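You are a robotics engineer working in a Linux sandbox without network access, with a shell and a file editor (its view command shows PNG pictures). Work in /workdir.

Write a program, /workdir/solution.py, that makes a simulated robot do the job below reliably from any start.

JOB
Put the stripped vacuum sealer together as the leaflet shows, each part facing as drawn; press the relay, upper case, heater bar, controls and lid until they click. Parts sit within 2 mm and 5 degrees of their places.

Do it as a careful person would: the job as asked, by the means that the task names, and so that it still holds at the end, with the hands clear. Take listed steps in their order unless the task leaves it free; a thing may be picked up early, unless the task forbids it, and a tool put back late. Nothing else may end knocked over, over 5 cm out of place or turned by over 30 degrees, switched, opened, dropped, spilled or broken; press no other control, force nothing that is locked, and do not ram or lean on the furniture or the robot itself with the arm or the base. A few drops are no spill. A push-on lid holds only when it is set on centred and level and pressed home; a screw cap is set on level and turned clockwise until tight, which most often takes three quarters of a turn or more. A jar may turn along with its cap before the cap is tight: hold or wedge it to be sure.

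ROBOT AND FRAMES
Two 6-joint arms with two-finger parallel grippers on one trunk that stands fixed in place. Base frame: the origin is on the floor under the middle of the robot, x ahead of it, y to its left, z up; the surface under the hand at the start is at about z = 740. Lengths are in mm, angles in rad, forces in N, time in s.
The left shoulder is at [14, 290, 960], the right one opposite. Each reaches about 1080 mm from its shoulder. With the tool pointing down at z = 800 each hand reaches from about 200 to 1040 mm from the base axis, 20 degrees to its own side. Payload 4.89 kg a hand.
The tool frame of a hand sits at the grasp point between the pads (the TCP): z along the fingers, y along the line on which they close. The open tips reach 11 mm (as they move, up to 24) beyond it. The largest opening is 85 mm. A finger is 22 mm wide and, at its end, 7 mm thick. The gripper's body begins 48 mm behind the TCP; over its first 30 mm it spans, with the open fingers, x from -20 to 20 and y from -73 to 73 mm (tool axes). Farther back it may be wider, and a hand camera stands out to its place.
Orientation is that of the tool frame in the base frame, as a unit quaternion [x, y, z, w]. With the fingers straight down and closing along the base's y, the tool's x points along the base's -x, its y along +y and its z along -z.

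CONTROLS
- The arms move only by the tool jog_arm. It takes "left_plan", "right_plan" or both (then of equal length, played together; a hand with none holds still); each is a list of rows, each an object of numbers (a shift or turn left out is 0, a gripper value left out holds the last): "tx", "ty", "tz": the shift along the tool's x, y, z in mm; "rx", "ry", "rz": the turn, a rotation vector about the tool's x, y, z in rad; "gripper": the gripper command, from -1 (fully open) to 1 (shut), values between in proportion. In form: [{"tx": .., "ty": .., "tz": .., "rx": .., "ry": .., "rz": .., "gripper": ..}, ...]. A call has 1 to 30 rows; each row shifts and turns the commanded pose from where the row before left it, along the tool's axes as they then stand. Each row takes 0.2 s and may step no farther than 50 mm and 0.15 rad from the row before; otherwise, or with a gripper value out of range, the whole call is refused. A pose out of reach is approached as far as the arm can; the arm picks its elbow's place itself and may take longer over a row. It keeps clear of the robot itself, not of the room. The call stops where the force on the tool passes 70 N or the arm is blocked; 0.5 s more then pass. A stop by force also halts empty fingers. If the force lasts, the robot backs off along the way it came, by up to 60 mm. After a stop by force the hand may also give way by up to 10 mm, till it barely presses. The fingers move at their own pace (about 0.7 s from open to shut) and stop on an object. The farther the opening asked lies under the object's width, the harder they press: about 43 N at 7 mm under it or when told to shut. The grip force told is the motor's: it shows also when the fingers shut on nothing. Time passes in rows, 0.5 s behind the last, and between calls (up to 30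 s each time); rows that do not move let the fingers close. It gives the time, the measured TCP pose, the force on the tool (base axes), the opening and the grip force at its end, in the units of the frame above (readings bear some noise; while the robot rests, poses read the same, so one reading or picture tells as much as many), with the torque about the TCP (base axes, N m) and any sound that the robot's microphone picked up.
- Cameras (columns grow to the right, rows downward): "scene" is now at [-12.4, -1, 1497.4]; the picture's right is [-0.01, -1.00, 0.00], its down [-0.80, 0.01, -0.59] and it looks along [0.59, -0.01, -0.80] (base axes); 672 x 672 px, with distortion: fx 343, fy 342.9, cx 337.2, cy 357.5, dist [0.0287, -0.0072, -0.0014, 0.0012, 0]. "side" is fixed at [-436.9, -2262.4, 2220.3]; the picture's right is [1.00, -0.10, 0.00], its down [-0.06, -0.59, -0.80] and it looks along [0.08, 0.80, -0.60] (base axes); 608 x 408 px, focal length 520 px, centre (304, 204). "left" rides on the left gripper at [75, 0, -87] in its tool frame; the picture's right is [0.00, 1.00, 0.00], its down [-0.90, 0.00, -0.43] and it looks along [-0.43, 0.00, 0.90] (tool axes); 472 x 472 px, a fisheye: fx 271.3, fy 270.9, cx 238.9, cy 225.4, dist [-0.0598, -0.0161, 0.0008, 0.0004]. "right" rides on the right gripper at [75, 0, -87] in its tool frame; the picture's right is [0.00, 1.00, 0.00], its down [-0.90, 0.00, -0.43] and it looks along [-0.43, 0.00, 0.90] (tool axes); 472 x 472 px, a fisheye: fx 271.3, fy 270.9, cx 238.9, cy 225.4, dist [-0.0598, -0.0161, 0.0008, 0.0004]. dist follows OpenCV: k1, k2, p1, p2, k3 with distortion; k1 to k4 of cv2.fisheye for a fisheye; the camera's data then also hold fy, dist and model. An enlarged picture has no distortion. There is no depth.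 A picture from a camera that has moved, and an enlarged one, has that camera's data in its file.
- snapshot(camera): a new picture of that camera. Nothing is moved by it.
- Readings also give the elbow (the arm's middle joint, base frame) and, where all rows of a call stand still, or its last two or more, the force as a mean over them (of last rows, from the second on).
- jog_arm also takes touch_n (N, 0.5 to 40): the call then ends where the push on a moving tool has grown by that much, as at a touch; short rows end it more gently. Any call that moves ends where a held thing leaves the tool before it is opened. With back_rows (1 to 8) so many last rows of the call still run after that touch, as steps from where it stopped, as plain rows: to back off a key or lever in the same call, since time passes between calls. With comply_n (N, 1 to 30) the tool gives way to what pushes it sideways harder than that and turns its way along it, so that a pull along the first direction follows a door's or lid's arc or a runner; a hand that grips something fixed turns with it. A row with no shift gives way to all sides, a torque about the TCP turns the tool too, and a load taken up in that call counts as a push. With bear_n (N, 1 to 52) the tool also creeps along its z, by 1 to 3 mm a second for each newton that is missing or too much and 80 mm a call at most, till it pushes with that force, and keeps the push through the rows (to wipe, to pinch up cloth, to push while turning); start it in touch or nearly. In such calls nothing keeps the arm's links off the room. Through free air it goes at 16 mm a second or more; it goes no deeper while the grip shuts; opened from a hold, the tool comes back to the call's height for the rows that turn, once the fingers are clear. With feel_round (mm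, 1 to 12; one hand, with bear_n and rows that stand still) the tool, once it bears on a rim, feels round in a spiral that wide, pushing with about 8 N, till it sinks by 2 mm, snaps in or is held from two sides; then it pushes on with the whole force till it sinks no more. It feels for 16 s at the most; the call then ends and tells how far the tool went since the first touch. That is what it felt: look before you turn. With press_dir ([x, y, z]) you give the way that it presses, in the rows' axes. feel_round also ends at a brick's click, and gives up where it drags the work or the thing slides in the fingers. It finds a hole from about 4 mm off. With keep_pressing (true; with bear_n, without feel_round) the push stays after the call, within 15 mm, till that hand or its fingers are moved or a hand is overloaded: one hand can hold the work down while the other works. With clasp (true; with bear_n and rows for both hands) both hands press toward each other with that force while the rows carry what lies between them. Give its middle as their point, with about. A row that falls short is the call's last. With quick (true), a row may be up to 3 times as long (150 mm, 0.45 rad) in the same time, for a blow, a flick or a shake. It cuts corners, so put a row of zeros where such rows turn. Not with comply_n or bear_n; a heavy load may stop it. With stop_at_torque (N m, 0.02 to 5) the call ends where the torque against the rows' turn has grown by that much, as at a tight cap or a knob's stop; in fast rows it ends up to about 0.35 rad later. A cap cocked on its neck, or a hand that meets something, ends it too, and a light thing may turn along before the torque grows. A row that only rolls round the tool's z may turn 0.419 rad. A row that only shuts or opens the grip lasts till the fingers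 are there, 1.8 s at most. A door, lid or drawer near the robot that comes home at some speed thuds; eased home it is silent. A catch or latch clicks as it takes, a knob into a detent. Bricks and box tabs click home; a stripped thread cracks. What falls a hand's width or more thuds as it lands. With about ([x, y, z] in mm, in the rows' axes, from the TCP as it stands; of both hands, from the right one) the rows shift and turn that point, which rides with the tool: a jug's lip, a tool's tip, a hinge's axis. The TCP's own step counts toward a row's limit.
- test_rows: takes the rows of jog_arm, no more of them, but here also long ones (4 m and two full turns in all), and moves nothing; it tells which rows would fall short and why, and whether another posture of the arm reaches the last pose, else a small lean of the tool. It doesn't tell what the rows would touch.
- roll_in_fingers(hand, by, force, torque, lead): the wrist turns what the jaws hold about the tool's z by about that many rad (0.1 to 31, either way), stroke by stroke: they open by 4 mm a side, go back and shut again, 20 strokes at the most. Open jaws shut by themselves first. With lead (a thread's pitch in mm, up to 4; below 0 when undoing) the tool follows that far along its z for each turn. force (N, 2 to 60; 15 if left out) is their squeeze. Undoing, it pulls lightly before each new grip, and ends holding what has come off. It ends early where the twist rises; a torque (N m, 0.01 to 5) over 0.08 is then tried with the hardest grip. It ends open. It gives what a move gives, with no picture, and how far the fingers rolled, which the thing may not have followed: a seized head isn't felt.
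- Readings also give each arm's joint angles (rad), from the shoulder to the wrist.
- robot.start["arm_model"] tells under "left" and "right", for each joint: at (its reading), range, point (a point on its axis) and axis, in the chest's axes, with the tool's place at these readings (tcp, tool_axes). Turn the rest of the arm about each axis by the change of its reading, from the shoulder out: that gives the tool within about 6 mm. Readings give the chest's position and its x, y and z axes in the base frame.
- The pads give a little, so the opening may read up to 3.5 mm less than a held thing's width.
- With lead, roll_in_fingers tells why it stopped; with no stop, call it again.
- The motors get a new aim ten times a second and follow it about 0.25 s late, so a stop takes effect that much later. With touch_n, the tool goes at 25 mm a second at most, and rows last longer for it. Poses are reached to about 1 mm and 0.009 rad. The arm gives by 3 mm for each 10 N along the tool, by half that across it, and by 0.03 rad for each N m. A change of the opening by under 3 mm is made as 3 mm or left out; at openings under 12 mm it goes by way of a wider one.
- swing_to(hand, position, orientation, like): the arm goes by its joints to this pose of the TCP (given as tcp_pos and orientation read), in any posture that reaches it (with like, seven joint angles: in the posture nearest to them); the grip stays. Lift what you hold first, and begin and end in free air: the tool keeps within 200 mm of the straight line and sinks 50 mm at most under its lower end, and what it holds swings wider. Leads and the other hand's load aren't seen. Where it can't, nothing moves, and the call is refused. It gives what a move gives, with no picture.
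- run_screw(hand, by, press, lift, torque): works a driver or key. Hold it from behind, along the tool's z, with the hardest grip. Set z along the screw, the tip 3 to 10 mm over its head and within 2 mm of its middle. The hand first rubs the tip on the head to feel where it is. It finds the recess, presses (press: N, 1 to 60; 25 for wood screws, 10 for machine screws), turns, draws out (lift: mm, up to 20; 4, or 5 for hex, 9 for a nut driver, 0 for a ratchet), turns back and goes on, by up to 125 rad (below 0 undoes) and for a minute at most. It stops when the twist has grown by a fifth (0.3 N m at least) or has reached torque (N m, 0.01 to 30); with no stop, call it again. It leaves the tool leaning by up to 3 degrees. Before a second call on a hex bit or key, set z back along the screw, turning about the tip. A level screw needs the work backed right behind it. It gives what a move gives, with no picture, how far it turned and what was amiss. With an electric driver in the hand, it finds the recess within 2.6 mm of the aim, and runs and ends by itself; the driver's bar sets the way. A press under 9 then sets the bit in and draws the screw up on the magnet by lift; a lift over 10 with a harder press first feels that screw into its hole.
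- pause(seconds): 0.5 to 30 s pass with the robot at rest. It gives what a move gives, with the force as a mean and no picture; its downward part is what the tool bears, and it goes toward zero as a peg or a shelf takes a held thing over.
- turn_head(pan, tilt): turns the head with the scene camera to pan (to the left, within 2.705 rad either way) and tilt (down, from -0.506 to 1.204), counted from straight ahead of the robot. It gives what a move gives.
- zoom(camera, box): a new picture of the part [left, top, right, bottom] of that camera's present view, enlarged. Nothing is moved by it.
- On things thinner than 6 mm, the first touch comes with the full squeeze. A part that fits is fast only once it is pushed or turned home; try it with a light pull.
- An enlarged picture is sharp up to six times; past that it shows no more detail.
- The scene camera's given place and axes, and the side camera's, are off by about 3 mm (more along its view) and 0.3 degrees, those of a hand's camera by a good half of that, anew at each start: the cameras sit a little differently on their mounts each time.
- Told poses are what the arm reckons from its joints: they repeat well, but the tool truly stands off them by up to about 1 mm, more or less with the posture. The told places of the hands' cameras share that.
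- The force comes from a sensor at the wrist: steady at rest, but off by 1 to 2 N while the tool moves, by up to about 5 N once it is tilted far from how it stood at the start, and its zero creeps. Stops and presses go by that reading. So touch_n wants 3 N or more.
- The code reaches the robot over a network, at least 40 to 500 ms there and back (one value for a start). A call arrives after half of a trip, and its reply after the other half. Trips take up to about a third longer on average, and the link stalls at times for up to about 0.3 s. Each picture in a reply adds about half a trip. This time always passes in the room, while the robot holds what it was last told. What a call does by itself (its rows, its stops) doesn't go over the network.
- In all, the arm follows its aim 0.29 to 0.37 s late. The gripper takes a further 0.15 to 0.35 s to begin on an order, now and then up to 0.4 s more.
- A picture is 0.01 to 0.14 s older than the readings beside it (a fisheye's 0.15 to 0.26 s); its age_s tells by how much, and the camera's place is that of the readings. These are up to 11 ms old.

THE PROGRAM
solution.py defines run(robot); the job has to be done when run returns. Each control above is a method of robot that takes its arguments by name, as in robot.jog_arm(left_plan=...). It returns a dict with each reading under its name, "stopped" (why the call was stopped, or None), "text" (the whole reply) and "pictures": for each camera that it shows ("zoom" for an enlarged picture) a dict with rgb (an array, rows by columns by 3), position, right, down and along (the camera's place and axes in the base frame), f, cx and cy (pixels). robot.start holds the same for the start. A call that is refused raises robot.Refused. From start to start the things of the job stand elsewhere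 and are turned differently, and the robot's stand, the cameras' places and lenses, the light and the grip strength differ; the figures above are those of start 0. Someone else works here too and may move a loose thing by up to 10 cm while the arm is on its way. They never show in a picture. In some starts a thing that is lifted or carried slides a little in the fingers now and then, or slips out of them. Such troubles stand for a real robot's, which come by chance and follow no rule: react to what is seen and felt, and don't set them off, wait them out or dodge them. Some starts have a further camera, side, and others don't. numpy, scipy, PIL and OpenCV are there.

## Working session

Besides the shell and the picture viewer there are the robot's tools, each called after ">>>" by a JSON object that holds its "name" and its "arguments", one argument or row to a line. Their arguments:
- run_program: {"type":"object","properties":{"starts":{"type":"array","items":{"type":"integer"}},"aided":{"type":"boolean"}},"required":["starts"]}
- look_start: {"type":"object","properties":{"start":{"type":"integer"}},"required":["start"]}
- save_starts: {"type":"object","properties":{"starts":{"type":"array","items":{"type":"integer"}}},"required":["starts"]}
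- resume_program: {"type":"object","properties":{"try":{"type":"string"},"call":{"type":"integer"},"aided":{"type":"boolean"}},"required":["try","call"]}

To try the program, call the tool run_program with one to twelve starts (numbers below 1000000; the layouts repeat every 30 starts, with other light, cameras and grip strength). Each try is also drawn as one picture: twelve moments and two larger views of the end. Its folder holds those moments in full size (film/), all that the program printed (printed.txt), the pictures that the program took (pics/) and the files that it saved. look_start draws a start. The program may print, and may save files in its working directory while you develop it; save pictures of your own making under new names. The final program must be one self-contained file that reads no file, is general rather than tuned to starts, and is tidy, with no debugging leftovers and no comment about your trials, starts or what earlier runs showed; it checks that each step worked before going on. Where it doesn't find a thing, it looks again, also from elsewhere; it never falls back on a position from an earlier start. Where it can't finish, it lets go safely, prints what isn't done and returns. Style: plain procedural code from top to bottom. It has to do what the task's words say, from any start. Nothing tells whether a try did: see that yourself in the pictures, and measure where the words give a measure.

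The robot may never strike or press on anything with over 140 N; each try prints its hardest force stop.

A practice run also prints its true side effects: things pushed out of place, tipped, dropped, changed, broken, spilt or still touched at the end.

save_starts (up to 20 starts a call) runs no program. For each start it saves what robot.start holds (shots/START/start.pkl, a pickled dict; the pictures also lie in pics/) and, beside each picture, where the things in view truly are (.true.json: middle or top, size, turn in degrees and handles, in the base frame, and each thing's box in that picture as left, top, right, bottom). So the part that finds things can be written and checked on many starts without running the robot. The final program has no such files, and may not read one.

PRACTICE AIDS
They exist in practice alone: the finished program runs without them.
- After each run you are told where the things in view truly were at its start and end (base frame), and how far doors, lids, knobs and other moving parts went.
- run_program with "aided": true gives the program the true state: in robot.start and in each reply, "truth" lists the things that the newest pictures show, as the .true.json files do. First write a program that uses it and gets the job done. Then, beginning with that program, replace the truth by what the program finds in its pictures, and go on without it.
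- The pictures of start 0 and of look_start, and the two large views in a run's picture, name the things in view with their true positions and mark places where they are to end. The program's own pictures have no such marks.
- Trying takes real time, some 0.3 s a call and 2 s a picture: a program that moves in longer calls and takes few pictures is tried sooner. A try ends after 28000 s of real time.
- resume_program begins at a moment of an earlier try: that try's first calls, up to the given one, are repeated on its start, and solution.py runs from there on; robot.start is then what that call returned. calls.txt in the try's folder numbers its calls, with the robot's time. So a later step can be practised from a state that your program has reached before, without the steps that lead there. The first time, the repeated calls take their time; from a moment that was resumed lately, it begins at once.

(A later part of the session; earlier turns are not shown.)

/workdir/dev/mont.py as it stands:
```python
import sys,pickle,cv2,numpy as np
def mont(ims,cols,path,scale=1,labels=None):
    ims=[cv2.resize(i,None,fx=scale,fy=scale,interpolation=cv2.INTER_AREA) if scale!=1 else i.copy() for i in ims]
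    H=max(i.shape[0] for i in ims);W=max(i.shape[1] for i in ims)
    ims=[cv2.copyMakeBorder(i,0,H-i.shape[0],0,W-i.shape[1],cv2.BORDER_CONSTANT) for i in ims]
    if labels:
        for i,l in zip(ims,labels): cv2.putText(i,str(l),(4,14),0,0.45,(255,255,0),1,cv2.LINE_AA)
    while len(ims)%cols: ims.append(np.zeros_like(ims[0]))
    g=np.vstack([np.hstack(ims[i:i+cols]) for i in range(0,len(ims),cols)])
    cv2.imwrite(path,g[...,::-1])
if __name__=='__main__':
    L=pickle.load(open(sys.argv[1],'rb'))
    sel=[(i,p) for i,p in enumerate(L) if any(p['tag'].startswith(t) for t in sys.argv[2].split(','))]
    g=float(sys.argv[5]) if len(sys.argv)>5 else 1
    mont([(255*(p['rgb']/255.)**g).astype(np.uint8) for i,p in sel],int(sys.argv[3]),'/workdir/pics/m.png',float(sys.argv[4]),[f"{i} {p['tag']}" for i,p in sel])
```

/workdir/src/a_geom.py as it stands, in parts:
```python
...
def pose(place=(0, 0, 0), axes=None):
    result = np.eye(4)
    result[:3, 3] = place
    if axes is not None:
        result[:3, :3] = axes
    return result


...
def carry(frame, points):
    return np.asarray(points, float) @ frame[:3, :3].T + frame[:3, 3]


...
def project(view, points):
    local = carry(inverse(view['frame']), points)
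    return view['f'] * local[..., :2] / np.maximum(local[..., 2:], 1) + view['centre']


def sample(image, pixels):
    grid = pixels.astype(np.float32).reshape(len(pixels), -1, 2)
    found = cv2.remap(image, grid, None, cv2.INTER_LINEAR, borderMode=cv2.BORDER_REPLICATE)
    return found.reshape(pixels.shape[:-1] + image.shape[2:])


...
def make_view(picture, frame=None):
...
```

>>> {"name": "run_program", "arguments": {
  "starts": [0,1,2,3,4,5,6,7,8,9]
}}

```text
start 0: the program ran to its end; ended at 86 s after 67 calls; force stops 0; side effects: none; picture: runs/007_start0/film.png
truly, at the start (base frame, mm): lower case middle [542.0, -50.0, 754.0], turned -173.0 degrees; transformer middle [463.0, -365.0, 759.0], turned -179.0 degrees; small pump middle [618.0, -453.0, 757.0], turned -41.0 degrees; air valve middle [508.0, -288.0, 757.0], turned -26.0 degrees; air filter middle [579.0, -276.0, 750.0], turned 5.0 degrees; air pipe middle [823.0, -459.0, 748.0], turned 33.0 degrees; control board middle [760.0, -324.0, 748.0], turned -89.0 degrees; drip tray middle [644.0, 440.0, 747.0], turned 27.0 degrees; oblong gasket middle [779.0, 247.0, 746.0], turned 173.0 degrees; relay middle [700.0, -324.0, 747.0], turned 82.0 degrees; upper case middle [796.0, -44.0, 766.0], turned -89.0 degrees; heater bar middle [632.0, 316.0, 746.0], turned -6.0 degrees; lid catch middle [665.0, -286.0, 746.0], turned 93.0 degrees; lid catch middle [745.0, -414.0, 746.0], turned 51.0 degrees; green key top middle [894.0, -340.0, 747.0], turned 78.0 degrees; orange key top middle [886.0, -403.0, 747.0], turned 154.0 degrees
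truly, at the end (base frame, mm): lower case middle [542.0, -50.0, 754.0], turned -173.0 degrees; transformer middle [463.0, -365.0, 759.0], turned -179.0 degrees; small pump middle [618.0, -453.0, 757.0], turned -41.0 degrees; air valve middle [508.0, -288.0, 757.0], turned -26.0 degrees; air filter middle [579.0, -276.0, 750.0], turned 5.0 degrees; air pipe middle [823.0, -459.0, 748.0], turned 33.0 degrees; control board middle [760.0, -324.0, 748.0], turned -89.0 degrees; drip tray middle [644.0, 440.0, 747.0], turned 27.0 degrees; oblong gasket middle [779.0, 247.0, 746.0], turned 173.0 degrees; relay middle [700.0, -324.0, 747.0], turned 82.0 degrees; upper case middle [796.0, -44.0, 766.0], turned -89.0 degrees; heater bar middle [632.0, 316.0, 746.0], turned -6.0 degrees; lid catch middle [665.0, -286.0, 746.0], turned 93.0 degrees; lid catch middle [745.0, -414.0, 746.0], turned 51.0 degrees; green key top middle [894.0, -340.0, 747.0], turned 78.0 degrees; orange key top middle [886.0, -403.0, 747.0], turned 154.0 degrees
0 t 17.6
move left [330. 330. 900.] err [0.3 0.1 0.2] [0.23 0.   0.  ] F [0.9, 0.2, -0.4] w 23.6 0.1 stop None t 22.1
grip left -0.6470588235294117 w 70.1 0.2 t 24.0
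grip left 0.43529411764705883 w 24.5 0.0 t 27.4
move left [ 420.  660. 1030.] err [ 0.1  0.4 -0.3] [-0.23  0.    0.  ] F [0.7, -0.7, 0.8] w 24.5 0.0 stop None t 31.8
grip right -0.6470588235294117 w 70.4 0.0 t 33.4
grip right 0.43529411764705883 w 23.9 0.0 t 37.0
move right [ 330. -330.  900.] err [0.6 0.1 0.3] [-0.23  0.11  0.  ] F [0.9, -0.5, -0.2] w 23.9 0.0 stop None t 41.4
grip right -0.6470588235294117 w 70.4 0.0 t 43.4
grip right 0.43529411764705883 w 23.6 0.0 t 46.8
move right [ 420. -660. 1030.] err [ 0.  -0.1 -0.4] [0.23 0.11 0.  ] F [0.7, 0.4, 0.4] w 23.6 0.0 stop None t 51.2
move right [ 520. -100. 1100.] err [-0.6  0.  -1.7] [-0.23  0.    0.  ] F [1.0, -0.6, -0.5] w 23.6 0.1 stop None t 54.7
move right [ 620.    0. 1150.] err [ 0.4 -0.1  0.2] [-0.16 -0.05 -0.2 ] F [1.3, -2.6, 1.1] w 23.6 0.0 stop None t 57.1
{'stopped': None, 'text': 'right hand would fall short: row 2, 3, 4 (row 2: joint 3 at its end (1 is at the shoulder); short by 189.0 mm and 0.192 rad; no clear posture reaches the last pose from here)', 'right hand would fall short': 'row 2, 3, 4 (row 2: joint 3 at its end (1 is at the shoulder); short by 189.0 mm and 0.192 rad; no clear posture reaches the last pose from here)'}
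{'stopped': None, 'text': 'every row is in reach', 'every row is in reach': ''}
move right [ 620.    0. 1150.] err [0.6 0.2 0.6] [ 0.   -0.16  0.32] F [1.1, 0.0, -0.7] w 23.6 0.0 stop None t 61.1
{'stopped': None, 'text': 'right hand would fall short: row 1, 2, 3, 4 (row 1: joint 3 at its end (1 is at the shoulder); short by 121.0 mm and 0.244 rad; no clear posture reaches the last pose from here)', 'right hand would fall short': 'row 1, 2, 3, 4 (row 1: joint 3 at its end (1 is at the shoulder); short by 121.0 mm and 0.244 rad; no clear posture reaches the last pose from here)'}
{'stopped': None, 'text': 'every row is in reach', 'every row is in reach': ''}
move right [ 620.    0. 1150.] err [-0.6  0.5 -0.5] [ 0.04  0.19 -0.23] F [0.7, -1.0, 0.5] w 23.6 0.1 stop None t 65.4
grip right -1.0 w 85.2 0.0 t 67.4
grip right 0.05882352941176472 w 40.3 0.0 t 71.0
grip right 0.6705882352941177 w 13.6 0.1 t 74.4
grip right 1.0 w 0.0 34.8 t 77.6
move right [ 620.    0. 1150.] err [-0.1  0.5 -0.2] [ 0.16 -0.    0.16] F [0.3, -0.2, -0.1] w 0.0 35.0 stop None t 82.7
grip right 0.2941176470588235 w 30.1 0.1 t 84.2

start 1: the program ran to its end; ended at 48 s after 42 calls; force stops 0; side effects: none; picture: runs/007_start1/film.png
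truly, at the start (base frame, mm): lower case middle [504.0, -18.0, 754.0], turned -92.0 degrees; transformer middle [432.0, -207.0, 759.0], turned -115.0 degrees; small pump middle [426.0, -388.0, 757.0], turned 178.0 degrees; air valve middle [372.0, -332.0, 757.0], turned -40.0 degrees; air filter middle [723.0, -206.0, 750.0], turned -150.0 degrees; air pipe middle [747.0, -418.0, 748.0], turned 94.0 degrees; control board middle [796.0, -282.0, 748.0], turned -2.0 degrees; drip tray middle [617.0, 370.0, 747.0], turned -21.0 degrees; oblong gasket middle [625.0, 282.0, 746.0], turned -1.0 degrees; relay middle [671.0, -326.0, 747.0], turned 110.0 degrees; upper case middle [693.0, -15.0, 766.0], turned -90.0 degrees; heater bar middle [526.0, 462.0, 746.0], turned 171.0 degrees; lid catch middle [592.0, -292.0, 746.0], turned 82.0 degrees; lid catch middle [357.0, -152.0, 746.0], turned 173.0 degrees; green key top middle [599.0, -165.0, 747.0], turned 79.0 degrees; orange key top middle [524.0, -331.0, 747.0], turned 157.0 degrees
truly, at the end (base frame, mm): lower case middle [504.0, -18.0, 754.0], turned -92.0 degrees; transformer middle [432.0, -207.0, 759.0], turned -115.0 degrees; small pump middle [426.0, -388.0, 757.0], turned 178.0 degrees; air valve middle [372.0, -332.0, 757.0], turned -40.0 degrees; air filter middle [723.0, -206.0, 750.0], turned -150.0 degrees; air pipe middle [747.0, -418.0, 748.0], turned 94.0 degrees; control board middle [796.0, -282.0, 748.0], turned -2.0 degrees; drip tray middle [617.0, 370.0, 747.0], turned -21.0 degrees; oblong gasket middle [625.0, 282.0, 746.0], turned -1.0 degrees; relay middle [671.0, -326.0, 747.0], turned 110.0 degrees; upper case middle [693.0, -15.0, 766.0], turned -90.0 degrees; heater bar middle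 [526.0, 462.0, 746.0], turned 171.0 degrees; lid catch middle [592.0, -292.0, 746.0], turned 82.0 degrees; lid catch middle [357.0, -152.0, 746.0], turned 173.0 degrees; green key top middle [599.0, -165.0, 747.0], turned 79.0 degrees; orange key top middle [524.0, -331.0, 747.0], turned 157.0 degrees
move left [ 420.  660. 1030.] err [-0.7  0.4 -0.4] [-0.23 -0.11  0.  ] F [0.2, -0.2, 0.4] w 85.2 0.0 stop None t 3.2
move right [ 420. -660. 1030.] err [-1.1  0.1  0.5] [ 0.23 -0.11  0.  ] F [0.5, 0.4, -0.7] w 85.2 0.1 stop None t 5.9
[  2.24 254.03] [655.82 489.98] 167.394337004978
grip left -0.6470588235294117 w 70.5 0.1 t 13.2
grip left 0.43529411764705883 w 24.0 0.1 t 16.4
move left [330. 330. 900.] err [ 0.  -0.1 -0.2] [0.23 0.   0.  ] F [-0.7, 0.3, -0.1] w 24.0 0.1 stop None t 20.6
grip left -0.6470588235294117 w 70.5 0.0 t 22.5
grip left 0.43529411764705883 w 23.5 0.0 t 25.9
move left [ 420.  660. 1030.] err [ 0.3  0.6 -0.4] [-0.23  0.    0.  ] F [0.2, -0.4, 0.0] w 23.5 0.0 stop None t 30.1
grip right -0.6470588235294117 w 70.5 0.2 t 31.6
grip right 0.43529411764705883 w 23.5 0.0 t 34.8
move right [ 330. -330.  900.] err [ 0.1 -0.2  0.1] [-0.23  0.    0.  ] F [-0.1, 0.0, -0.3] w 23.5 0.1 stop None t 39.0
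grip right -0.6470588235294117 w 70.5 0.0 t 40.9
grip right 0.43529411764705883 w 24.5 0.2 t 44.1
move right [ 420. -660. 1030.] err [ 0.4 -0.5 -0.7] [0.23 0.11 0.  ] F [0.3, 0.7, -0.6] w 24.5 0.0 stop None t 48.3

start 2: the program ran to its end; ended at 56 s after 42 calls; force stops 0; side effects: none; picture: runs/007_start2/film.png
truly, at the start (base frame, mm): lower case middle [578.0, 135.0, 754.0], turned -90.0 degrees; transformer middle [505.0, -67.0, 759.0], turned -108.0 degrees; small pump middle [806.0, -247.0, 757.0], turned 164.0 degrees; air valve middle [591.0, -266.0, 757.0], turned -100.0 degrees; air filter middle [816.0, -172.0, 750.0], turned 21.0 degrees; air pipe middle [754.0, -65.0, 748.0], turned -67.0 degrees; control board middle [466.0, -135.0, 748.0], turned 4.0 degrees; drip tray middle [510.0, 572.0, 747.0], turned 46.0 degrees; oblong gasket middle [466.0, 448.0, 746.0], turned 169.0 degrees; relay middle [653.0, -221.0, 747.0], turned -178.0 degrees; upper case middle [739.0, 151.0, 766.0], turned -89.0 degrees; heater bar middle [751.0, 517.0, 746.0], turned -13.0 degrees; lid catch middle [693.0, -184.0, 746.0], turned -144.0 degrees; lid catch middle [457.0, -359.0, 746.0], turned -166.0 degrees; green key top middle [604.0, -166.0, 747.0], turned 109.0 degrees; orange key top middle [446.0, -235.0, 747.0], turned 41.0 degrees
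truly, at the end (base frame, mm): lower case middle [578.0, 135.0, 754.0], turned -90.0 degrees; transformer middle [505.0, -67.0, 759.0], turned -108.0 degrees; small pump middle [806.0, -247.0, 757.0], turned 164.0 degrees; air valve middle [591.0, -266.0, 757.0], turned -100.0 degrees; air filter middle [816.0, -172.0, 750.0], turned 21.0 degrees; air pipe middle [754.0, -65.0, 748.0], turned -67.0 degrees; control board middle [466.0, -135.0, 748.0], turned 4.0 degrees; drip tray middle [510.0, 572.0, 747.0], turned 46.0 degrees; oblong gasket middle [466.0, 448.0, 746.0], turned 169.0 degrees; relay middle [653.0, -221.0, 747.0], turned -178.0 degrees; upper case middle [739.0, 151.0, 766.0], turned -89.0 degrees; heater bar middle [751.0, 517.0, 746.0], turned -13.0 degrees; lid catch middle [693.0, -184.0, 746.0], turned -144.0 degrees; lid catch middle [457.0, -359.0, 746.0], turned -166.0 degrees; green key top middle [604.0, -166.0, 747.0], turned 109.0 degrees; orange key top middle [446.0, -235.0, 747.0], turned 41.0 degrees
move left [ 420.  660. 1030.] err [-0.1 -0.8  0.4] [-0.23 -0.11  0.  ] F [0.0, -0.1, 0.1] w 85.2 0.0 stop None t 2.7
move right [ 420. -660. 1030.] err [-0.9  0.3  0.7] [ 0.11 -0.11  0.  ] F [0.3, 0.1, -0.4] w 85.2 0.1 stop None t 5.8
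[ 53.07 269.  ] [607.71 469.5 ] 142.6602593869419
grip left -0.6470588235294117 w 70.4 0.1 t 15.6
grip left 0.43529411764705883 w 24.0 0.2 t 19.5
move left [330. 330. 900.] err [ 0.3  0.2 -0.5] [0.23 0.11 0.  ] F [-0.3, 0.0, 0.4] w 24.0 0.0 stop None t 24.2
grip left -0.6470588235294117 w 70.4 0.0 t 26.1
grip left 0.43529411764705883 w 24.0 0.0 t 30.1
move left [ 420.  660. 1030.] err [-0.7 -0.3 -0.1] [-0.11 -0.11  0.  ] F [0.1, -0.3, 0.0] w 24.0 0.1 stop None t 34.7
grip right -0.6470588235294117 w 70.4 0.0 t 36.6
grip right 0.43529411764705883 w 24.0 0.0 t 40.4
move right [ 330. -330.  900.] err [ 0.6 -0.6  0.3] [-0.34  0.   -0.11] F [0.3, 0.0, 0.1] w 24.0 0.1 stop None t 45.2
grip right -0.6470588235294117 w 70.7 0.0 t 47.2
grip right 0.43529411764705883 w 24.5 0.1 t 51.1
move right [ 420. -660. 1030.] err [-0.4 -0.1 -0.7] [0.11 0.11 0.  ] F [0.8, 0.1, -0.3] w 24.5 0.1 stop None t 55.8

start 3: the program ran to its end; ended at 47 s after 42 calls; force stops 0; side effects: none; picture: runs/007_start3/film.png
truly, at the start (base frame, mm): lower case middle [493.0, -84.0, 754.0], turned -88.0 degrees; transformer middle [480.0, -414.0, 759.0], turned 71.0 degrees; small pump middle [580.0, -454.0, 757.0], turned -30.0 degrees; air valve middle [317.0, -287.0, 757.0], turned -55.0 degrees; air filter middle [675.0, -258.0, 750.0], turned 172.0 degrees; air pipe middle [727.0, -456.0, 748.0], turned -44.0 degrees; control board middle [736.0, -290.0, 748.0], turned -90.0 degrees; drip tray middle [545.0, 303.0, 747.0], turned -176.0 degrees; oblong gasket middle [557.0, 243.0, 746.0], turned -3.0 degrees; relay middle [528.0, -304.0, 747.0], turned -68.0 degrees; upper case middle [688.0, -72.0, 766.0], turned -92.0 degrees; heater bar middle [545.0, 368.0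, 746.0], turned 1.0 degrees; lid catch middle [649.0, -311.0, 746.0], turned 14.0 degrees; lid catch middle [478.0, -310.0, 746.0], turned 148.0 degrees; green key top middle [572.0, -390.0, 747.0], turned -149.0 degrees; orange key top middle [299.0, -390.0, 747.0], turned 4.0 degrees
truly, at the end (base frame, mm): lower case middle [493.0, -84.0, 754.0], turned -88.0 degrees; transformer middle [480.0, -414.0, 759.0], turned 71.0 degrees; small pump middle [580.0, -454.0, 757.0], turned -30.0 degrees; air valve middle [317.0, -287.0, 757.0], turned -55.0 degrees; air filter middle [675.0, -258.0, 750.0], turned 172.0 degrees; air pipe middle [727.0, -456.0, 748.0], turned -44.0 degrees; control board middle [736.0, -290.0, 748.0], turned -90.0 degrees; drip tray middle [545.0, 303.0, 747.0], turned -176.0 degrees; oblong gasket middle [557.0, 243.0, 746.0], turned -3.0 degrees; relay middle [528.0, -304.0, 747.0], turned -68.0 degrees; upper case middle [688.0, -72.0, 766.0], turned -92.0 degrees; heater bar middle [545.0, 368.0, 746.0], turned 1.0 degrees; lid catch middle [649.0, -311.0, 746.0], turned 14.0 degrees; lid catch middle [478.0, -310.0, 746.0], turned 148.0 degrees; green key top middle [572.0, -390.0, 747.0], turned -149.0 degrees; orange key top middle [299.0, -390.0, 747.0], turned 4.0 degrees
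move left [ 420.  660. 1030.] err [-0.2 -0.6  0.4] [-0.23 -0.11  0.  ] F [0.7, -0.9, 0.1] w 85.3 0.1 stop None t 3.3
move right [ 420. -660. 1030.] err [-1.5  0.4  0.2] [ 0.11 -0.11  0.11] F [0.4, 0.3, -0.2] w 85.3 0.0 stop None t 5.9
[  8.5  255.06] [648.42 486.23] 163.98033389632155
grip left -0.6470588235294117 w 70.5 0.1 t 12.5
grip left 0.43529411764705883 w 23.5 0.1 t 15.8
move left [330. 330. 900.] err [-0.3  0.3  0. ] [0.23 0.   0.11] F [1.2, 0.0, 0.2] w 24.1 0.1 stop None t 19.9
grip left -0.6470588235294117 w 69.9 0.1 t 21.4
grip left 0.43529411764705883 w 24.4 0.0 t 24.7
move left [ 420.  660. 1030.] err [ 1.3 -0.7 -0.6] [-0.23  0.    0.  ] F [0.5, -1.3, 0.6] w 24.4 0.1 stop None t 28.8
grip right -0.6470588235294117 w 70.5 0.1 t 30.2
grip right 0.43529411764705883 w 23.5 0.1 t 33.3
move right [ 330. -330.  900.] err [0.2 0.5 0.2] [-0.23  0.    0.11] F [0.0, 0.4, -0.2] w 23.5 0.1 stop None t 37.5
grip right -0.6470588235294117 w 70.5 0.0 t 39.3
grip right 0.43529411764705883 w 23.5 0.1 t 43.0
move right [ 420. -660. 1030.] err [-1.2 -0.5 -0.9] [ 0.46  0.   -0.34] F [-0.1, 0.9, -0.2] w 23.5 0.1 stop None t 47.2

start 4: the program ran to its end; ended at 57 s after 42 calls; force stops 0; side effects: none; picture: runs/007_start4/film.png
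truly, at the start (base frame, mm): lower case middle [519.0, -16.0, 754.0], turned -91.0 degrees; transformer middle [399.0, -158.0, 759.0], turned 114.0 degrees; small pump middle [620.0, -322.0, 757.0], turned -23.0 degrees; air valve middle [338.0, -229.0, 757.0], turned -135.0 degrees; air filter middle [751.0, -340.0, 750.0], turned -89.0 degrees; air pipe middle [625.0, -235.0, 748.0], turned -66.0 degrees; control board middle [859.0, -340.0, 748.0], turned -18.0 degrees; drip tray middle [612.0, 338.0, 747.0], turned 0.0 degrees; oblong gasket middle [596.0, 291.0, 746.0], turned 3.0 degrees; relay middle [511.0, -256.0, 747.0], turned -151.0 degrees; upper case middle [692.0, 2.0, 766.0], turned -91.0 degrees; heater bar middle [506.0, 435.0, 746.0], turned -18.0 degrees; lid catch middle [433.0, -287.0, 746.0], turned 64.0 degrees; lid catch middle [520.0, -199.0, 746.0], turned -24.0 degrees; green key top middle [558.0, -434.0, 747.0], turned -14.0 degrees; orange key top middle [606.0, -384.0, 747.0], turned -177.0 degrees
truly, at the end (base frame, mm): lower case middle [519.0, -16.0, 754.0], turned -91.0 degrees; transformer middle [399.0, -158.0, 759.0], turned 114.0 degrees; small pump middle [620.0, -322.0, 757.0], turned -23.0 degrees; air valve middle [338.0, -229.0, 757.0], turned -135.0 degrees; air filter middle [751.0, -340.0, 750.0], turned -89.0 degrees; air pipe middle [625.0, -235.0, 748.0], turned -66.0 degrees; control board middle [859.0, -340.0, 748.0], turned -18.0 degrees; drip tray middle [612.0, 338.0, 747.0], turned 0.0 degrees; oblong gasket middle [596.0, 291.0, 746.0], turned 3.0 degrees; relay middle [511.0, -256.0, 747.0], turned -151.0 degrees; upper case middle [692.0, 2.0, 766.0], turned -91.0 degrees; heater bar middle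 [506.0, 435.0, 746.0], turned -18.0 degrees; lid catch middle [433.0, -287.0, 746.0], turned 64.0 degrees; lid catch middle [520.0, -199.0, 746.0], turned -24.0 degrees; green key top middle [558.0, -434.0, 747.0], turned -14.0 degrees; orange key top middle [606.0, -384.0, 747.0], turned -177.0 degrees
move left [ 420.  660. 1030.] err [-0.3 -0.8 -1.2] [-0.34 -0.11  0.  ] F [0.7, -0.5, 0.9] w 85.3 0.1 stop None t 3.5
move right [ 420. -660. 1030.] err [0.  0.5 0.5] [ 0.23 -0.11  0.  ] F [0.4, 1.2, -0.1] w 85.3 0.1 stop None t 6.1
[ 34.17 262.87] [624.83 476.08] 151.66313348590296
grip left -0.6470588235294117 w 70.5 0.0 t 16.6
grip left 0.43529411764705883 w 23.9 0.0 t 20.5
move left [330. 330. 900.] err [0.1 0.2 0.7] [0.23 0.   0.11] F [0.9, 0.7, -0.3] w 23.9 0.1 stop None t 25.3
grip left -0.6470588235294117 w 70.7 0.1 t 27.1
grip left 0.43529411764705883 w 23.7 0.0 t 31.1
move left [ 420.  660. 1030.] err [-0.1  0.8 -0.2] [-0.23  0.    0.  ] F [0.9, 0.0, 0.2] w 23.7 0.1 stop None t 35.9
grip right -0.6470588235294117 w 70.5 0.1 t 37.8
grip right 0.43529411764705883 w 23.9 0.1 t 41.8
move right [ 330. -330.  900.] err [ 0.  -0.2 -0.1] [-0.11  0.    0.  ] F [-0.5, 0.4, 0.0] w 23.9 0.1 stop None t 46.6
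grip right -0.6470588235294117 w 69.9 0.0 t 48.5
grip right 0.43529411764705883 w 23.9 0.0 t 52.4
move right [ 420. -660. 1030.] err [ 0.2  0.3 -0.2] [0.23 0.   0.  ] F [-0.1, 1.0, -0.3] w 23.9 0.1 stop None t 57.1

start 5: the program ran to its end; ended at 40 s after 42 calls; force stops 0; side effects: none; picture: runs/007_start5/film.png
truly, at the start (base frame, mm): lower case middle [502.0, 40.0, 754.0], turned -100.0 degrees; transformer middle [671.0, -146.0, 759.0], turned -3.0 degrees; small pump middle [407.0, -345.0, 757.0], turned -132.0 degrees; air valve middle [591.0, -276.0, 757.0], turned 153.0 degrees; air filter middle [381.0, -160.0, 750.0], turned 53.0 degrees; air pipe middle [615.0, -351.0, 748.0], turned 166.0 degrees; control board middle [749.0, -167.0, 748.0], turned -101.0 degrees; drip tray middle [481.0, 401.0, 747.0], turned 166.0 degrees; oblong gasket middle [585.0, 324.0, 746.0], turned 2.0 degrees; relay middle [377.0, -116.0, 747.0], turned 157.0 degrees; upper case middle [687.0, 49.0, 766.0], turned -86.0 degrees; heater bar middle [563.0, 483.0, 746.0], turned -4.0 degrees; lid catch middle [392.0, -424.0, 746.0], turned -30.0 degrees; lid catch middle [489.0, -199.0, 746.0], turned -133.0 degrees; green key top middle [738.0, -299.0, 747.0], turned -170.0 degrees; orange key top middle [648.0, -274.0, 747.0], turned 141.0 degrees
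truly, at the end (base frame, mm): lower case middle [502.0, 40.0, 754.0], turned -100.0 degrees; transformer middle [671.0, -146.0, 759.0], turned -3.0 degrees; small pump middle [407.0, -345.0, 757.0], turned -132.0 degrees; air valve middle [591.0, -276.0, 757.0], turned 153.0 degrees; air filter middle [381.0, -160.0, 750.0], turned 53.0 degrees; air pipe middle [615.0, -351.0, 748.0], turned 166.0 degrees; control board middle [749.0, -167.0, 748.0], turned -101.0 degrees; drip tray middle [481.0, 401.0, 747.0], turned 166.0 degrees; oblong gasket middle [585.0, 324.0, 746.0], turned 2.0 degrees; relay middle [377.0, -116.0, 747.0], turned 157.0 degrees; upper case middle [687.0, 49.0, 766.0], turned -86.0 degrees; heater bar middle [563.0, 483.0, 746.0], turned -4.0 degrees; lid catch middle [392.0, -424.0, 746.0], turned -30.0 degrees; lid catch middle [489.0, -199.0, 746.0], turned -133.0 degrees; green key top middle [738.0, -299.0, 747.0], turned -170.0 degrees; orange key top middle [648.0, -274.0, 747.0], turned 141.0 degrees
move left [ 420.  660. 1030.] err [-0.2 -0.1  0.5] [-0.34 -0.11  0.  ] F [0.2, -0.1, 0.0] w 85.1 0.1 stop None t 3.1
move right [ 420. -660. 1030.] err [-0.7  0.4  0.3] [ 0.11 -0.23  0.11] F [0.2, 0.1, 0.1] w 85.1 0.1 stop None t 5.0
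[ 65.91 273.16] [595.8  464.89] 136.47097095292895
grip left -0.6470588235294117 w 70.3 0.0 t 9.6
grip left 0.43529411764705883 w 24.4 0.1 t 12.4
move left [330. 330. 900.] err [-0.6  0.5 -1. ] [0.23 0.11 0.  ] F [0.3, 0.4, 0.0] w 24.4 0.1 stop None t 16.1
grip left -0.6470588235294117 w 69.9 0.0 t 17.8
grip left 0.43529411764705883 w 24.1 0.1 t 20.6
move left [ 420.  660. 1030.] err [ 0.4  0.1 -0.3] [-0.23  0.11  0.  ] F [0.1, -0.1, -0.3] w 24.1 0.1 stop None t 24.2
grip right -0.6470588235294117 w 70.3 0.0 t 25.5
grip right 0.43529411764705883 w 24.1 0.0 t 28.1
move right [ 330. -330.  900.] err [0.3 0.4 1. ] [0.   0.11 0.  ] F [-0.2, 0.0, 0.6] w 24.1 0.0 stop None t 32.0
grip right -0.6470588235294117 w 69.9 0.0 t 33.5
grip right 0.43529411764705883 w 24.4 0.1 t 36.3
move right [ 420. -660. 1030.] err [-0.5 -0.6 -1. ] [0.11 0.11 0.11] F [0.0, 0.3, 0.0] w 24.4 0.1 stop None t 39.9

start 6: the program ran to its end; ended at 56 s after 42 calls; force stops 0; side effects: none; picture: runs/007_start6/film.png
truly, at the start (base frame, mm): lower case middle [453.0, -27.0, 754.0], turned 171.0 degrees; transformer middle [541.0, -253.0, 759.0], turned 55.0 degrees; small pump middle [551.0, -361.0, 757.0], turned -31.0 degrees; air valve middle [415.0, -464.0, 757.0], turned 133.0 degrees; air filter middle [274.0, -210.0, 750.0], turned 45.0 degrees; air pipe middle [848.0, -328.0, 748.0], turned 23.0 degrees; control board middle [670.0, -443.0, 748.0], turned 172.0 degrees; drip tray middle [501.0, 337.0, 747.0], turned -8.0 degrees; oblong gasket middle [542.0, 255.0, 746.0], turned 2.0 degrees; relay middle [658.0, -364.0, 747.0], turned 169.0 degrees; upper case middle [690.0, -60.0, 766.0], turned -91.0 degrees; heater bar middle [609.0, 405.0, 746.0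], turned -172.0 degrees; lid catch middle [710.0, -283.0, 746.0], turned 178.0 degrees; lid catch middle [763.0, -407.0, 746.0], turned 0.0 degrees; green key top middle [720.0, -225.0, 747.0], turned -170.0 degrees; orange key top middle [644.0, -498.0, 747.0], turned 54.0 degrees
truly, at the end (base frame, mm): lower case middle [453.0, -27.0, 754.0], turned 171.0 degrees; transformer middle [541.0, -253.0, 759.0], turned 55.0 degrees; small pump middle [551.0, -361.0, 757.0], turned -31.0 degrees; air valve middle [415.0, -464.0, 757.0], turned 133.0 degrees; air filter middle [274.0, -210.0, 750.0], turned 45.0 degrees; air pipe middle [848.0, -328.0, 748.0], turned 23.0 degrees; control board middle [670.0, -443.0, 748.0], turned 172.0 degrees; drip tray middle [501.0, 337.0, 747.0], turned -8.0 degrees; oblong gasket middle [542.0, 255.0, 746.0], turned 2.0 degrees; relay middle [658.0, -364.0, 747.0], turned 169.0 degrees; upper case middle [690.0, -60.0, 766.0], turned -91.0 degrees; heater bar middle [609.0, 405.0, 746.0], turned -172.0 degrees; lid catch middle [710.0, -283.0, 746.0], turned 178.0 degrees; lid catch middle [763.0, -407.0, 746.0], turned 0.0 degrees; green key top middle [720.0, -225.0, 747.0], turned -170.0 degrees; orange key top middle [644.0, -498.0, 747.0], turned 54.0 degrees
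move left [ 420.  660. 1030.] err [-0.3  0.5 -0.5] [-0.23 -0.11  0.  ] F [0.9, 0.3, 0.7] w 85.2 0.0 stop None t 3.6
move right [ 420. -660. 1030.] err [-0.7 -0.4  0.2] [ 0.11 -0.11  0.  ] F [0.3, 0.5, 0.0] w 85.2 0.1 stop None t 6.2
[ 62.94 272.  ] [598.33 465.55] 137.84608010426157
grip left -0.6470588235294117 w 70.4 0.0 t 16.1
grip left 0.43529411764705883 w 24.0 0.1 t 19.8
move left [330. 330. 900.] err [-0.2 -0.3 -0.7] [0.23 0.   0.  ] F [0.2, 0.7, 0.3] w 24.0 0.1 stop None t 24.5
grip left -0.6470588235294117 w 70.0 0.1 t 26.3
grip left 0.43529411764705883 w 23.6 0.1 t 30.2
move left [ 420.  660. 1030.] err [ 0.9  0.2 -0.4] [-0.23  0.    0.  ] F [0.7, 0.5, 1.0] w 23.6 0.1 stop None t 34.9
grip right -0.6470588235294117 w 70.4 0.1 t 36.4
grip right 0.43529411764705883 w 24.4 0.0 t 40.3
move right [ 330. -330.  900.] err [-0.4  0.   0.8] [-0.11 -0.11  0.  ] F [0.4, 0.4, -0.1] w 24.4 0.0 stop None t 45.0
grip right -0.6470588235294117 w 70.0 0.1 t 47.0
grip right 0.43529411764705883 w 24.4 0.1 t 50.9
move right [ 420. -660. 1030.] err [ 0.5 -0.2 -0.7] [0.11 0.11 0.  ] F [0.1, 0.5, 0.2] w 24.4 0.0 stop None t 55.7

start 7: the program ran to its end; ended at 51 s after 42 calls; force stops 0; side effects: none; picture: runs/007_start7/film.png
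truly, at the start (base frame, mm): lower case middle [500.0, 171.0, 754.0], turned -7.0 degrees; transformer middle [799.0, -54.0, 759.0], turned -160.0 degrees; small pump middle [532.0, -163.0, 757.0], turned 178.0 degrees; air valve middle [524.0, -303.0, 757.0], turned 99.0 degrees; air filter middle [560.0, -249.0, 750.0], turned -95.0 degrees; air pipe middle [648.0, -223.0, 748.0], turned 142.0 degrees; control board middle [881.0, -181.0, 748.0], turned 58.0 degrees; drip tray middle [715.0, 506.0, 747.0], turned -1.0 degrees; oblong gasket middle [569.0, 440.0, 746.0], turned -6.0 degrees; relay middle [571.0, -58.0, 747.0], turned -125.0 degrees; upper case middle [771.0, 139.0, 766.0], turned -91.0 degrees; heater bar middle [691.0, 618.0, 746.0], turned -56.0 degrees; lid catch middle [417.0, -66.0, 746.0], turned 156.0 degrees; lid catch middle [697.0, -47.0, 746.0], turned 160.0 degrees; green key top middle [469.0, -250.0, 747.0], turned 144.0 degrees; orange key top middle [754.0, -174.0, 747.0], turned -121.0 degrees
truly, at the end (base frame, mm): lower case middle [500.0, 171.0, 754.0], turned -7.0 degrees; transformer middle [799.0, -54.0, 759.0], turned -160.0 degrees; small pump middle [532.0, -163.0, 757.0], turned 178.0 degrees; air valve middle [524.0, -303.0, 757.0], turned 99.0 degrees; air filter middle [560.0, -249.0, 750.0], turned -95.0 degrees; air pipe middle [648.0, -223.0, 748.0], turned 142.0 degrees; control board middle [881.0, -181.0, 748.0], turned 58.0 degrees; drip tray middle [715.0, 506.0, 747.0], turned -1.0 degrees; oblong gasket middle [569.0, 440.0, 746.0], turned -6.0 degrees; relay middle [571.0, -58.0, 747.0], turned -125.0 degrees; upper case middle [771.0, 139.0, 766.0], turned -91.0 degrees; heater bar middle [691.0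, 618.0, 746.0], turned -56.0 degrees; lid catch middle [417.0, -66.0, 746.0], turned 156.0 degrees; lid catch middle [697.0, -47.0, 746.0], turned 160.0 degrees; green key top middle [469.0, -250.0, 747.0], turned 144.0 degrees; orange key top middle [754.0, -174.0, 747.0], turned -121.0 degrees
move left [ 420.  660. 1030.] err [-1.  -0.7 -0.8] [-0.34 -0.11  0.  ] F [0.0, -0.4, -0.1] w 85.2 0.0 stop None t 2.9
move right [ 420. -660. 1030.] err [-0.5  0.6  0. ] [ 0.11 -0.11  0.  ] F [-0.3, 0.2, 0.5] w 85.2 0.0 stop None t 6.0
[ 75.3  276.82] [586.47 461.36] 131.7911244189446
grip left -0.6470588235294117 w 70.5 0.1 t 14.1
grip left 0.43529411764705883 w 23.7 0.1 t 17.4
move left [330. 330. 900.] err [0.1 0.  0. ] [0. 0. 0.] F [0.1, 0.5, 0.1] w 23.7 0.0 stop None t 21.9
grip left -0.6470588235294117 w 70.8 0.1 t 23.8
grip left 0.43529411764705883 w 24.3 0.1 t 27.4
move left [ 420.  660. 1030.] err [ 0.7 -0.2  0.1] [-0.23  0.    0.  ] F [-0.2, -0.1, -0.1] w 24.3 0.0 stop None t 31.7
grip right -0.6470588235294117 w 70.5 0.0 t 33.2
grip right 0.43529411764705883 w 24.0 0.1 t 36.5
move right [ 330. -330.  900.] err [-0.9 -0.2  0.4] [-0.23 -0.11  0.  ] F [0.4, -0.3, 0.3] w 24.0 0.0 stop None t 40.9
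grip right -0.6470588235294117 w 69.9 0.0 t 42.6
grip right 0.43529411764705883 w 24.0 0.0 t 46.0
move right [ 420. -660. 1030.] err [ 1.1  0.4 -0.4] [0.11 0.   0.  ] F [0.1, 0.2, 0.2] w 24.0 0.1 stop None t 50.6

start 8: the program ran to its end; ended at 47 s after 42 calls; force stops 0; side effects: none; picture: runs/007_start8/film.png
truly, at the start (base frame, mm): lower case middle [512.0, 51.0, 754.0], turned 31.0 degrees; transformer middle [630.0, -194.0, 759.0], turned 19.0 degrees; small pump middle [741.0, -320.0, 757.0], turned 16.0 degrees; air valve middle [736.0, -152.0, 757.0], turned -128.0 degrees; air filter middle [540.0, -113.0, 750.0], turned -178.0 degrees; air pipe middle [730.0, -221.0, 748.0], turned 95.0 degrees; control board middle [609.0, -300.0, 748.0], turned 180.0 degrees; drip tray middle [717.0, 391.0, 747.0], turned -3.0 degrees; oblong gasket middle [720.0, 504.0, 746.0], turned -177.0 degrees; relay middle [817.0, -351.0, 747.0], turned -28.0 degrees; upper case middle [793.0, 35.0, 766.0], turned -90.0 degrees; heater bar middle [759.0, 436.0, 746.0], turned -4.0 degrees; lid catch middle [905.0, -216.0, 746.0], turned 18.0 degrees; lid catch middle [966.0, -227.0, 746.0], turned -177.0 degrees; green key top middle [775.0, -166.0, 747.0], turned 113.0 degrees; orange key top middle [923.0, -289.0, 747.0], turned -6.0 degrees
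truly, at the end (base frame, mm): lower case middle [512.0, 51.0, 754.0], turned 31.0 degrees; transformer middle [630.0, -194.0, 759.0], turned 19.0 degrees; small pump middle [741.0, -320.0, 757.0], turned 16.0 degrees; air valve middle [736.0, -152.0, 757.0], turned -128.0 degrees; air filter middle [540.0, -113.0, 750.0], turned -178.0 degrees; air pipe middle [730.0, -221.0, 748.0], turned 95.0 degrees; control board middle [609.0, -300.0, 748.0], turned 180.0 degrees; drip tray middle [717.0, 391.0, 747.0], turned -3.0 degrees; oblong gasket middle [720.0, 504.0, 746.0], turned -177.0 degrees; relay middle [817.0, -351.0, 747.0], turned -28.0 degrees; upper case middle [793.0, 35.0, 766.0], turned -90.0 degrees; heater bar middle [759.0, 436.0, 746.0], turned -4.0 degrees; lid catch middle [905.0, -216.0, 746.0], turned 18.0 degrees; lid catch middle [966.0, -227.0, 746.0], turned -177.0 degrees; green key top middle [775.0, -166.0, 747.0], turned 113.0 degrees; orange key top middle [923.0, -289.0, 747.0], turned -6.0 degrees
move left [ 420.  660. 1030.] err [-0.3 -0.6 -0.3] [-0.23 -0.11  0.  ] F [0.0, -0.1, 0.7] w 85.3 0.0 stop None t 2.8
move right [ 420. -660. 1030.] err [-0.3  0.5 -0.5] [ 0.23 -0.11  0.  ] F [0.1, -0.3, 0.2] w 85.3 0.1 stop None t 5.8
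[ -3.7  252.42] [660.   492.09] 169.92594280499816
grip left -0.6470588235294117 w 70.5 0.1 t 12.7
grip left 0.43529411764705883 w 24.4 0.0 t 16.0
move left [330. 330. 900.] err [-0.7  0.1 -0.2] [0.23 0.   0.  ] F [0.6, 0.0, -0.3] w 24.4 0.0 stop None t 20.1
grip left -0.6470588235294117 w 69.9 0.1 t 21.9
grip left 0.43529411764705883 w 24.1 0.1 t 25.1
move left [ 420.  660. 1030.] err [1.7 0.  0.2] [-0.23  0.11  0.  ] F [0.4, -0.4, 0.1] w 24.1 0.0 stop None t 29.2
grip right -0.6470588235294117 w 70.5 0.1 t 30.6
grip right 0.43529411764705883 w 24.1 0.0 t 34.0
move right [ 330. -330.  900.] err [-1.  -0.5  0.6] [-0.23  0.    0.  ] F [-0.1, -0.2, -0.1] w 24.1 0.1 stop None t 38.1
grip right -0.6470588235294117 w 69.9 0.1 t 39.7
grip right 0.43529411764705883 w 23.5 0.1 t 42.8
move right [ 420. -660. 1030.] err [ 0.7 -0.5  0. ] [0.23 0.11 0.  ] F [0.0, -0.3, 0.2] w 23.5 0.1 stop None t 46.9

start 9: the program ran to its end; ended at 49 s after 42 calls; force stops 0; side effects: none; picture: runs/007_start9/film.png
truly, at the start (base frame, mm): lower case middle [543.0, 89.0, 754.0], turned -92.0 degrees; transformer middle [595.0, -292.0, 759.0], turned -102.0 degrees; small pump middle [738.0, -255.0, 757.0], turned 79.0 degrees; air valve middle [305.0, -199.0, 757.0], turned 180.0 degrees; air filter middle [510.0, -130.0, 750.0], turned -36.0 degrees; air pipe middle [543.0, -216.0, 748.0], turned -32.0 degrees; control board middle [636.0, -104.0, 748.0], turned -171.0 degrees; drip tray middle [559.0, 496.0, 747.0], turned 34.0 degrees; oblong gasket middle [550.0, 399.0, 746.0], turned -3.0 degrees; relay middle [649.0, -316.0, 747.0], turned -91.0 degrees; upper case middle [701.0, 79.0, 766.0], turned -91.0 degrees; heater bar middle [608.0, 594.0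, 746.0], turned -173.0 degrees; lid catch middle [737.0, -124.0, 746.0], turned 36.0 degrees; lid catch middle [641.0, -162.0, 746.0], turned 164.0 degrees; green key top middle [376.0, -91.0, 747.0], turned -50.0 degrees; orange key top middle [725.0, -175.0, 747.0], turned -99.0 degrees
truly, at the end (base frame, mm): lower case middle [543.0, 89.0, 754.0], turned -92.0 degrees; transformer middle [595.0, -292.0, 759.0], turned -102.0 degrees; small pump middle [738.0, -255.0, 757.0], turned 79.0 degrees; air valve middle [305.0, -199.0, 757.0], turned 180.0 degrees; air filter middle [510.0, -130.0, 750.0], turned -36.0 degrees; air pipe middle [543.0, -216.0, 748.0], turned -32.0 degrees; control board middle [636.0, -104.0, 748.0], turned -171.0 degrees; drip tray middle [559.0, 496.0, 747.0], turned 34.0 degrees; oblong gasket middle [550.0, 399.0, 746.0], turned -3.0 degrees; relay middle [649.0, -316.0, 747.0], turned -91.0 degrees; upper case middle [701.0, 79.0, 766.0], turned -91.0 degrees; heater bar middle [608.0, 594.0, 746.0], turned -173.0 degrees; lid catch middle [737.0, -124.0, 746.0], turned 36.0 degrees; lid catch middle [641.0, -162.0, 746.0], turned 164.0 degrees; green key top middle [376.0, -91.0, 747.0], turned -50.0 degrees; orange key top middle [725.0, -175.0, 747.0], turned -99.0 degrees
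move left [ 420.  660. 1030.] err [-0.2 -0.7  0.1] [-0.23 -0.11  0.  ] F [0.0, -0.2, 0.0] w 85.3 0.0 stop None t 2.6
move right [ 420. -660. 1030.] err [-0.9 -0.3 -0.5] [0.11 0.   0.  ] F [-0.5, 0.2, 0.0] w 85.3 0.0 stop None t 5.8
[ -8.1  250.16] [664.96 493.04] 172.26372708267994
grip left -0.6470588235294117 w 70.3 0.0 t 13.8
grip left 0.43529411764705883 w 23.9 0.1 t 17.2
move left [330. 330. 900.] err [-0.2 -0.4  0.1] [0.23 0.   0.  ] F [-0.4, -0.3, 0.2] w 23.9 0.0 stop None t 21.4
grip left -0.6470588235294117 w 70.3 0.1 t 23.2
grip left 0.43529411764705883 w 24.4 0.0 t 26.5
move left [ 420.  660. 1030.] err [-0.4  0.8 -0.4] [-0.23  0.    0.  ] F [-0.2, -0.4, 0.3] w 24.4 0.1 stop None t 30.7
grip right -0.6470588235294117 w 70.3 0.1 t 32.1
grip right 0.43529411764705883 w 23.9 0.0 t 35.4
move right [ 330. -330.  900.] err [-0.5 -0.3 -0.1] [-0.11  0.    0.  ] F [-0.1, -0.6, 0.2] w 23.9 0.0 stop None t 39.7
grip right -0.6470588235294117 w 70.3 0.1 t 41.4
grip right 0.43529411764705883 w 24.4 0.2 t 45.0
move right [ 420. -660. 1030.] err [0.2 0.6 1.2] [0.23 0.11 0.  ] F [-0.3, -0.1, 0.4] w 24.4 0.1 stop None t 49.2
```

```bash
cd /workdir && python3 -c "
import pickle,sys,numpy as np
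sys.path.insert(0,'dev')
from mont import mont
ims=[]
for s in range(10):
    L=pickle.load(open(f'runs/007_start{s}/log.pkl','rb'))
    ims+=[p['rgb'] for p in L if p['tag']=='leaflet']
mont(ims,4,'pics/m.png',.72,range(10))
L=pickle.load(open(f'runs/007_start0/log.pkl','rb'))
import cv2
sys.path.insert(0,'src')
from a_geom import *
out=[]
for p in [p for p in L if p['tag']=='grip']:
    v=make_view(p);T=pose(p['tcp'],p['R'])
    a,b=np.meshgrid(np.arange(-110,110,.5),np.arange(-200,40,.5))
    side=len(out)==4
    P=np.stack([a,0*a,b],-1) if side else np.stack([0*a,a,b],-1)
    im=sample((255*(p['rgb']/255.)**.6).astype('u1'),project(v,carry(T,P)))
    for k in range(0,480,40): im[k,::4]=(255,0,0) if k!=400 else (0,255,0)
    for k in range(20,440,40): im[::4,k]=(255,0,0) if k!=220 else (0,255,0)
    out.append(im)
mont(out,4,'pics/n.png',1)
"
```

```text
(no output)
```

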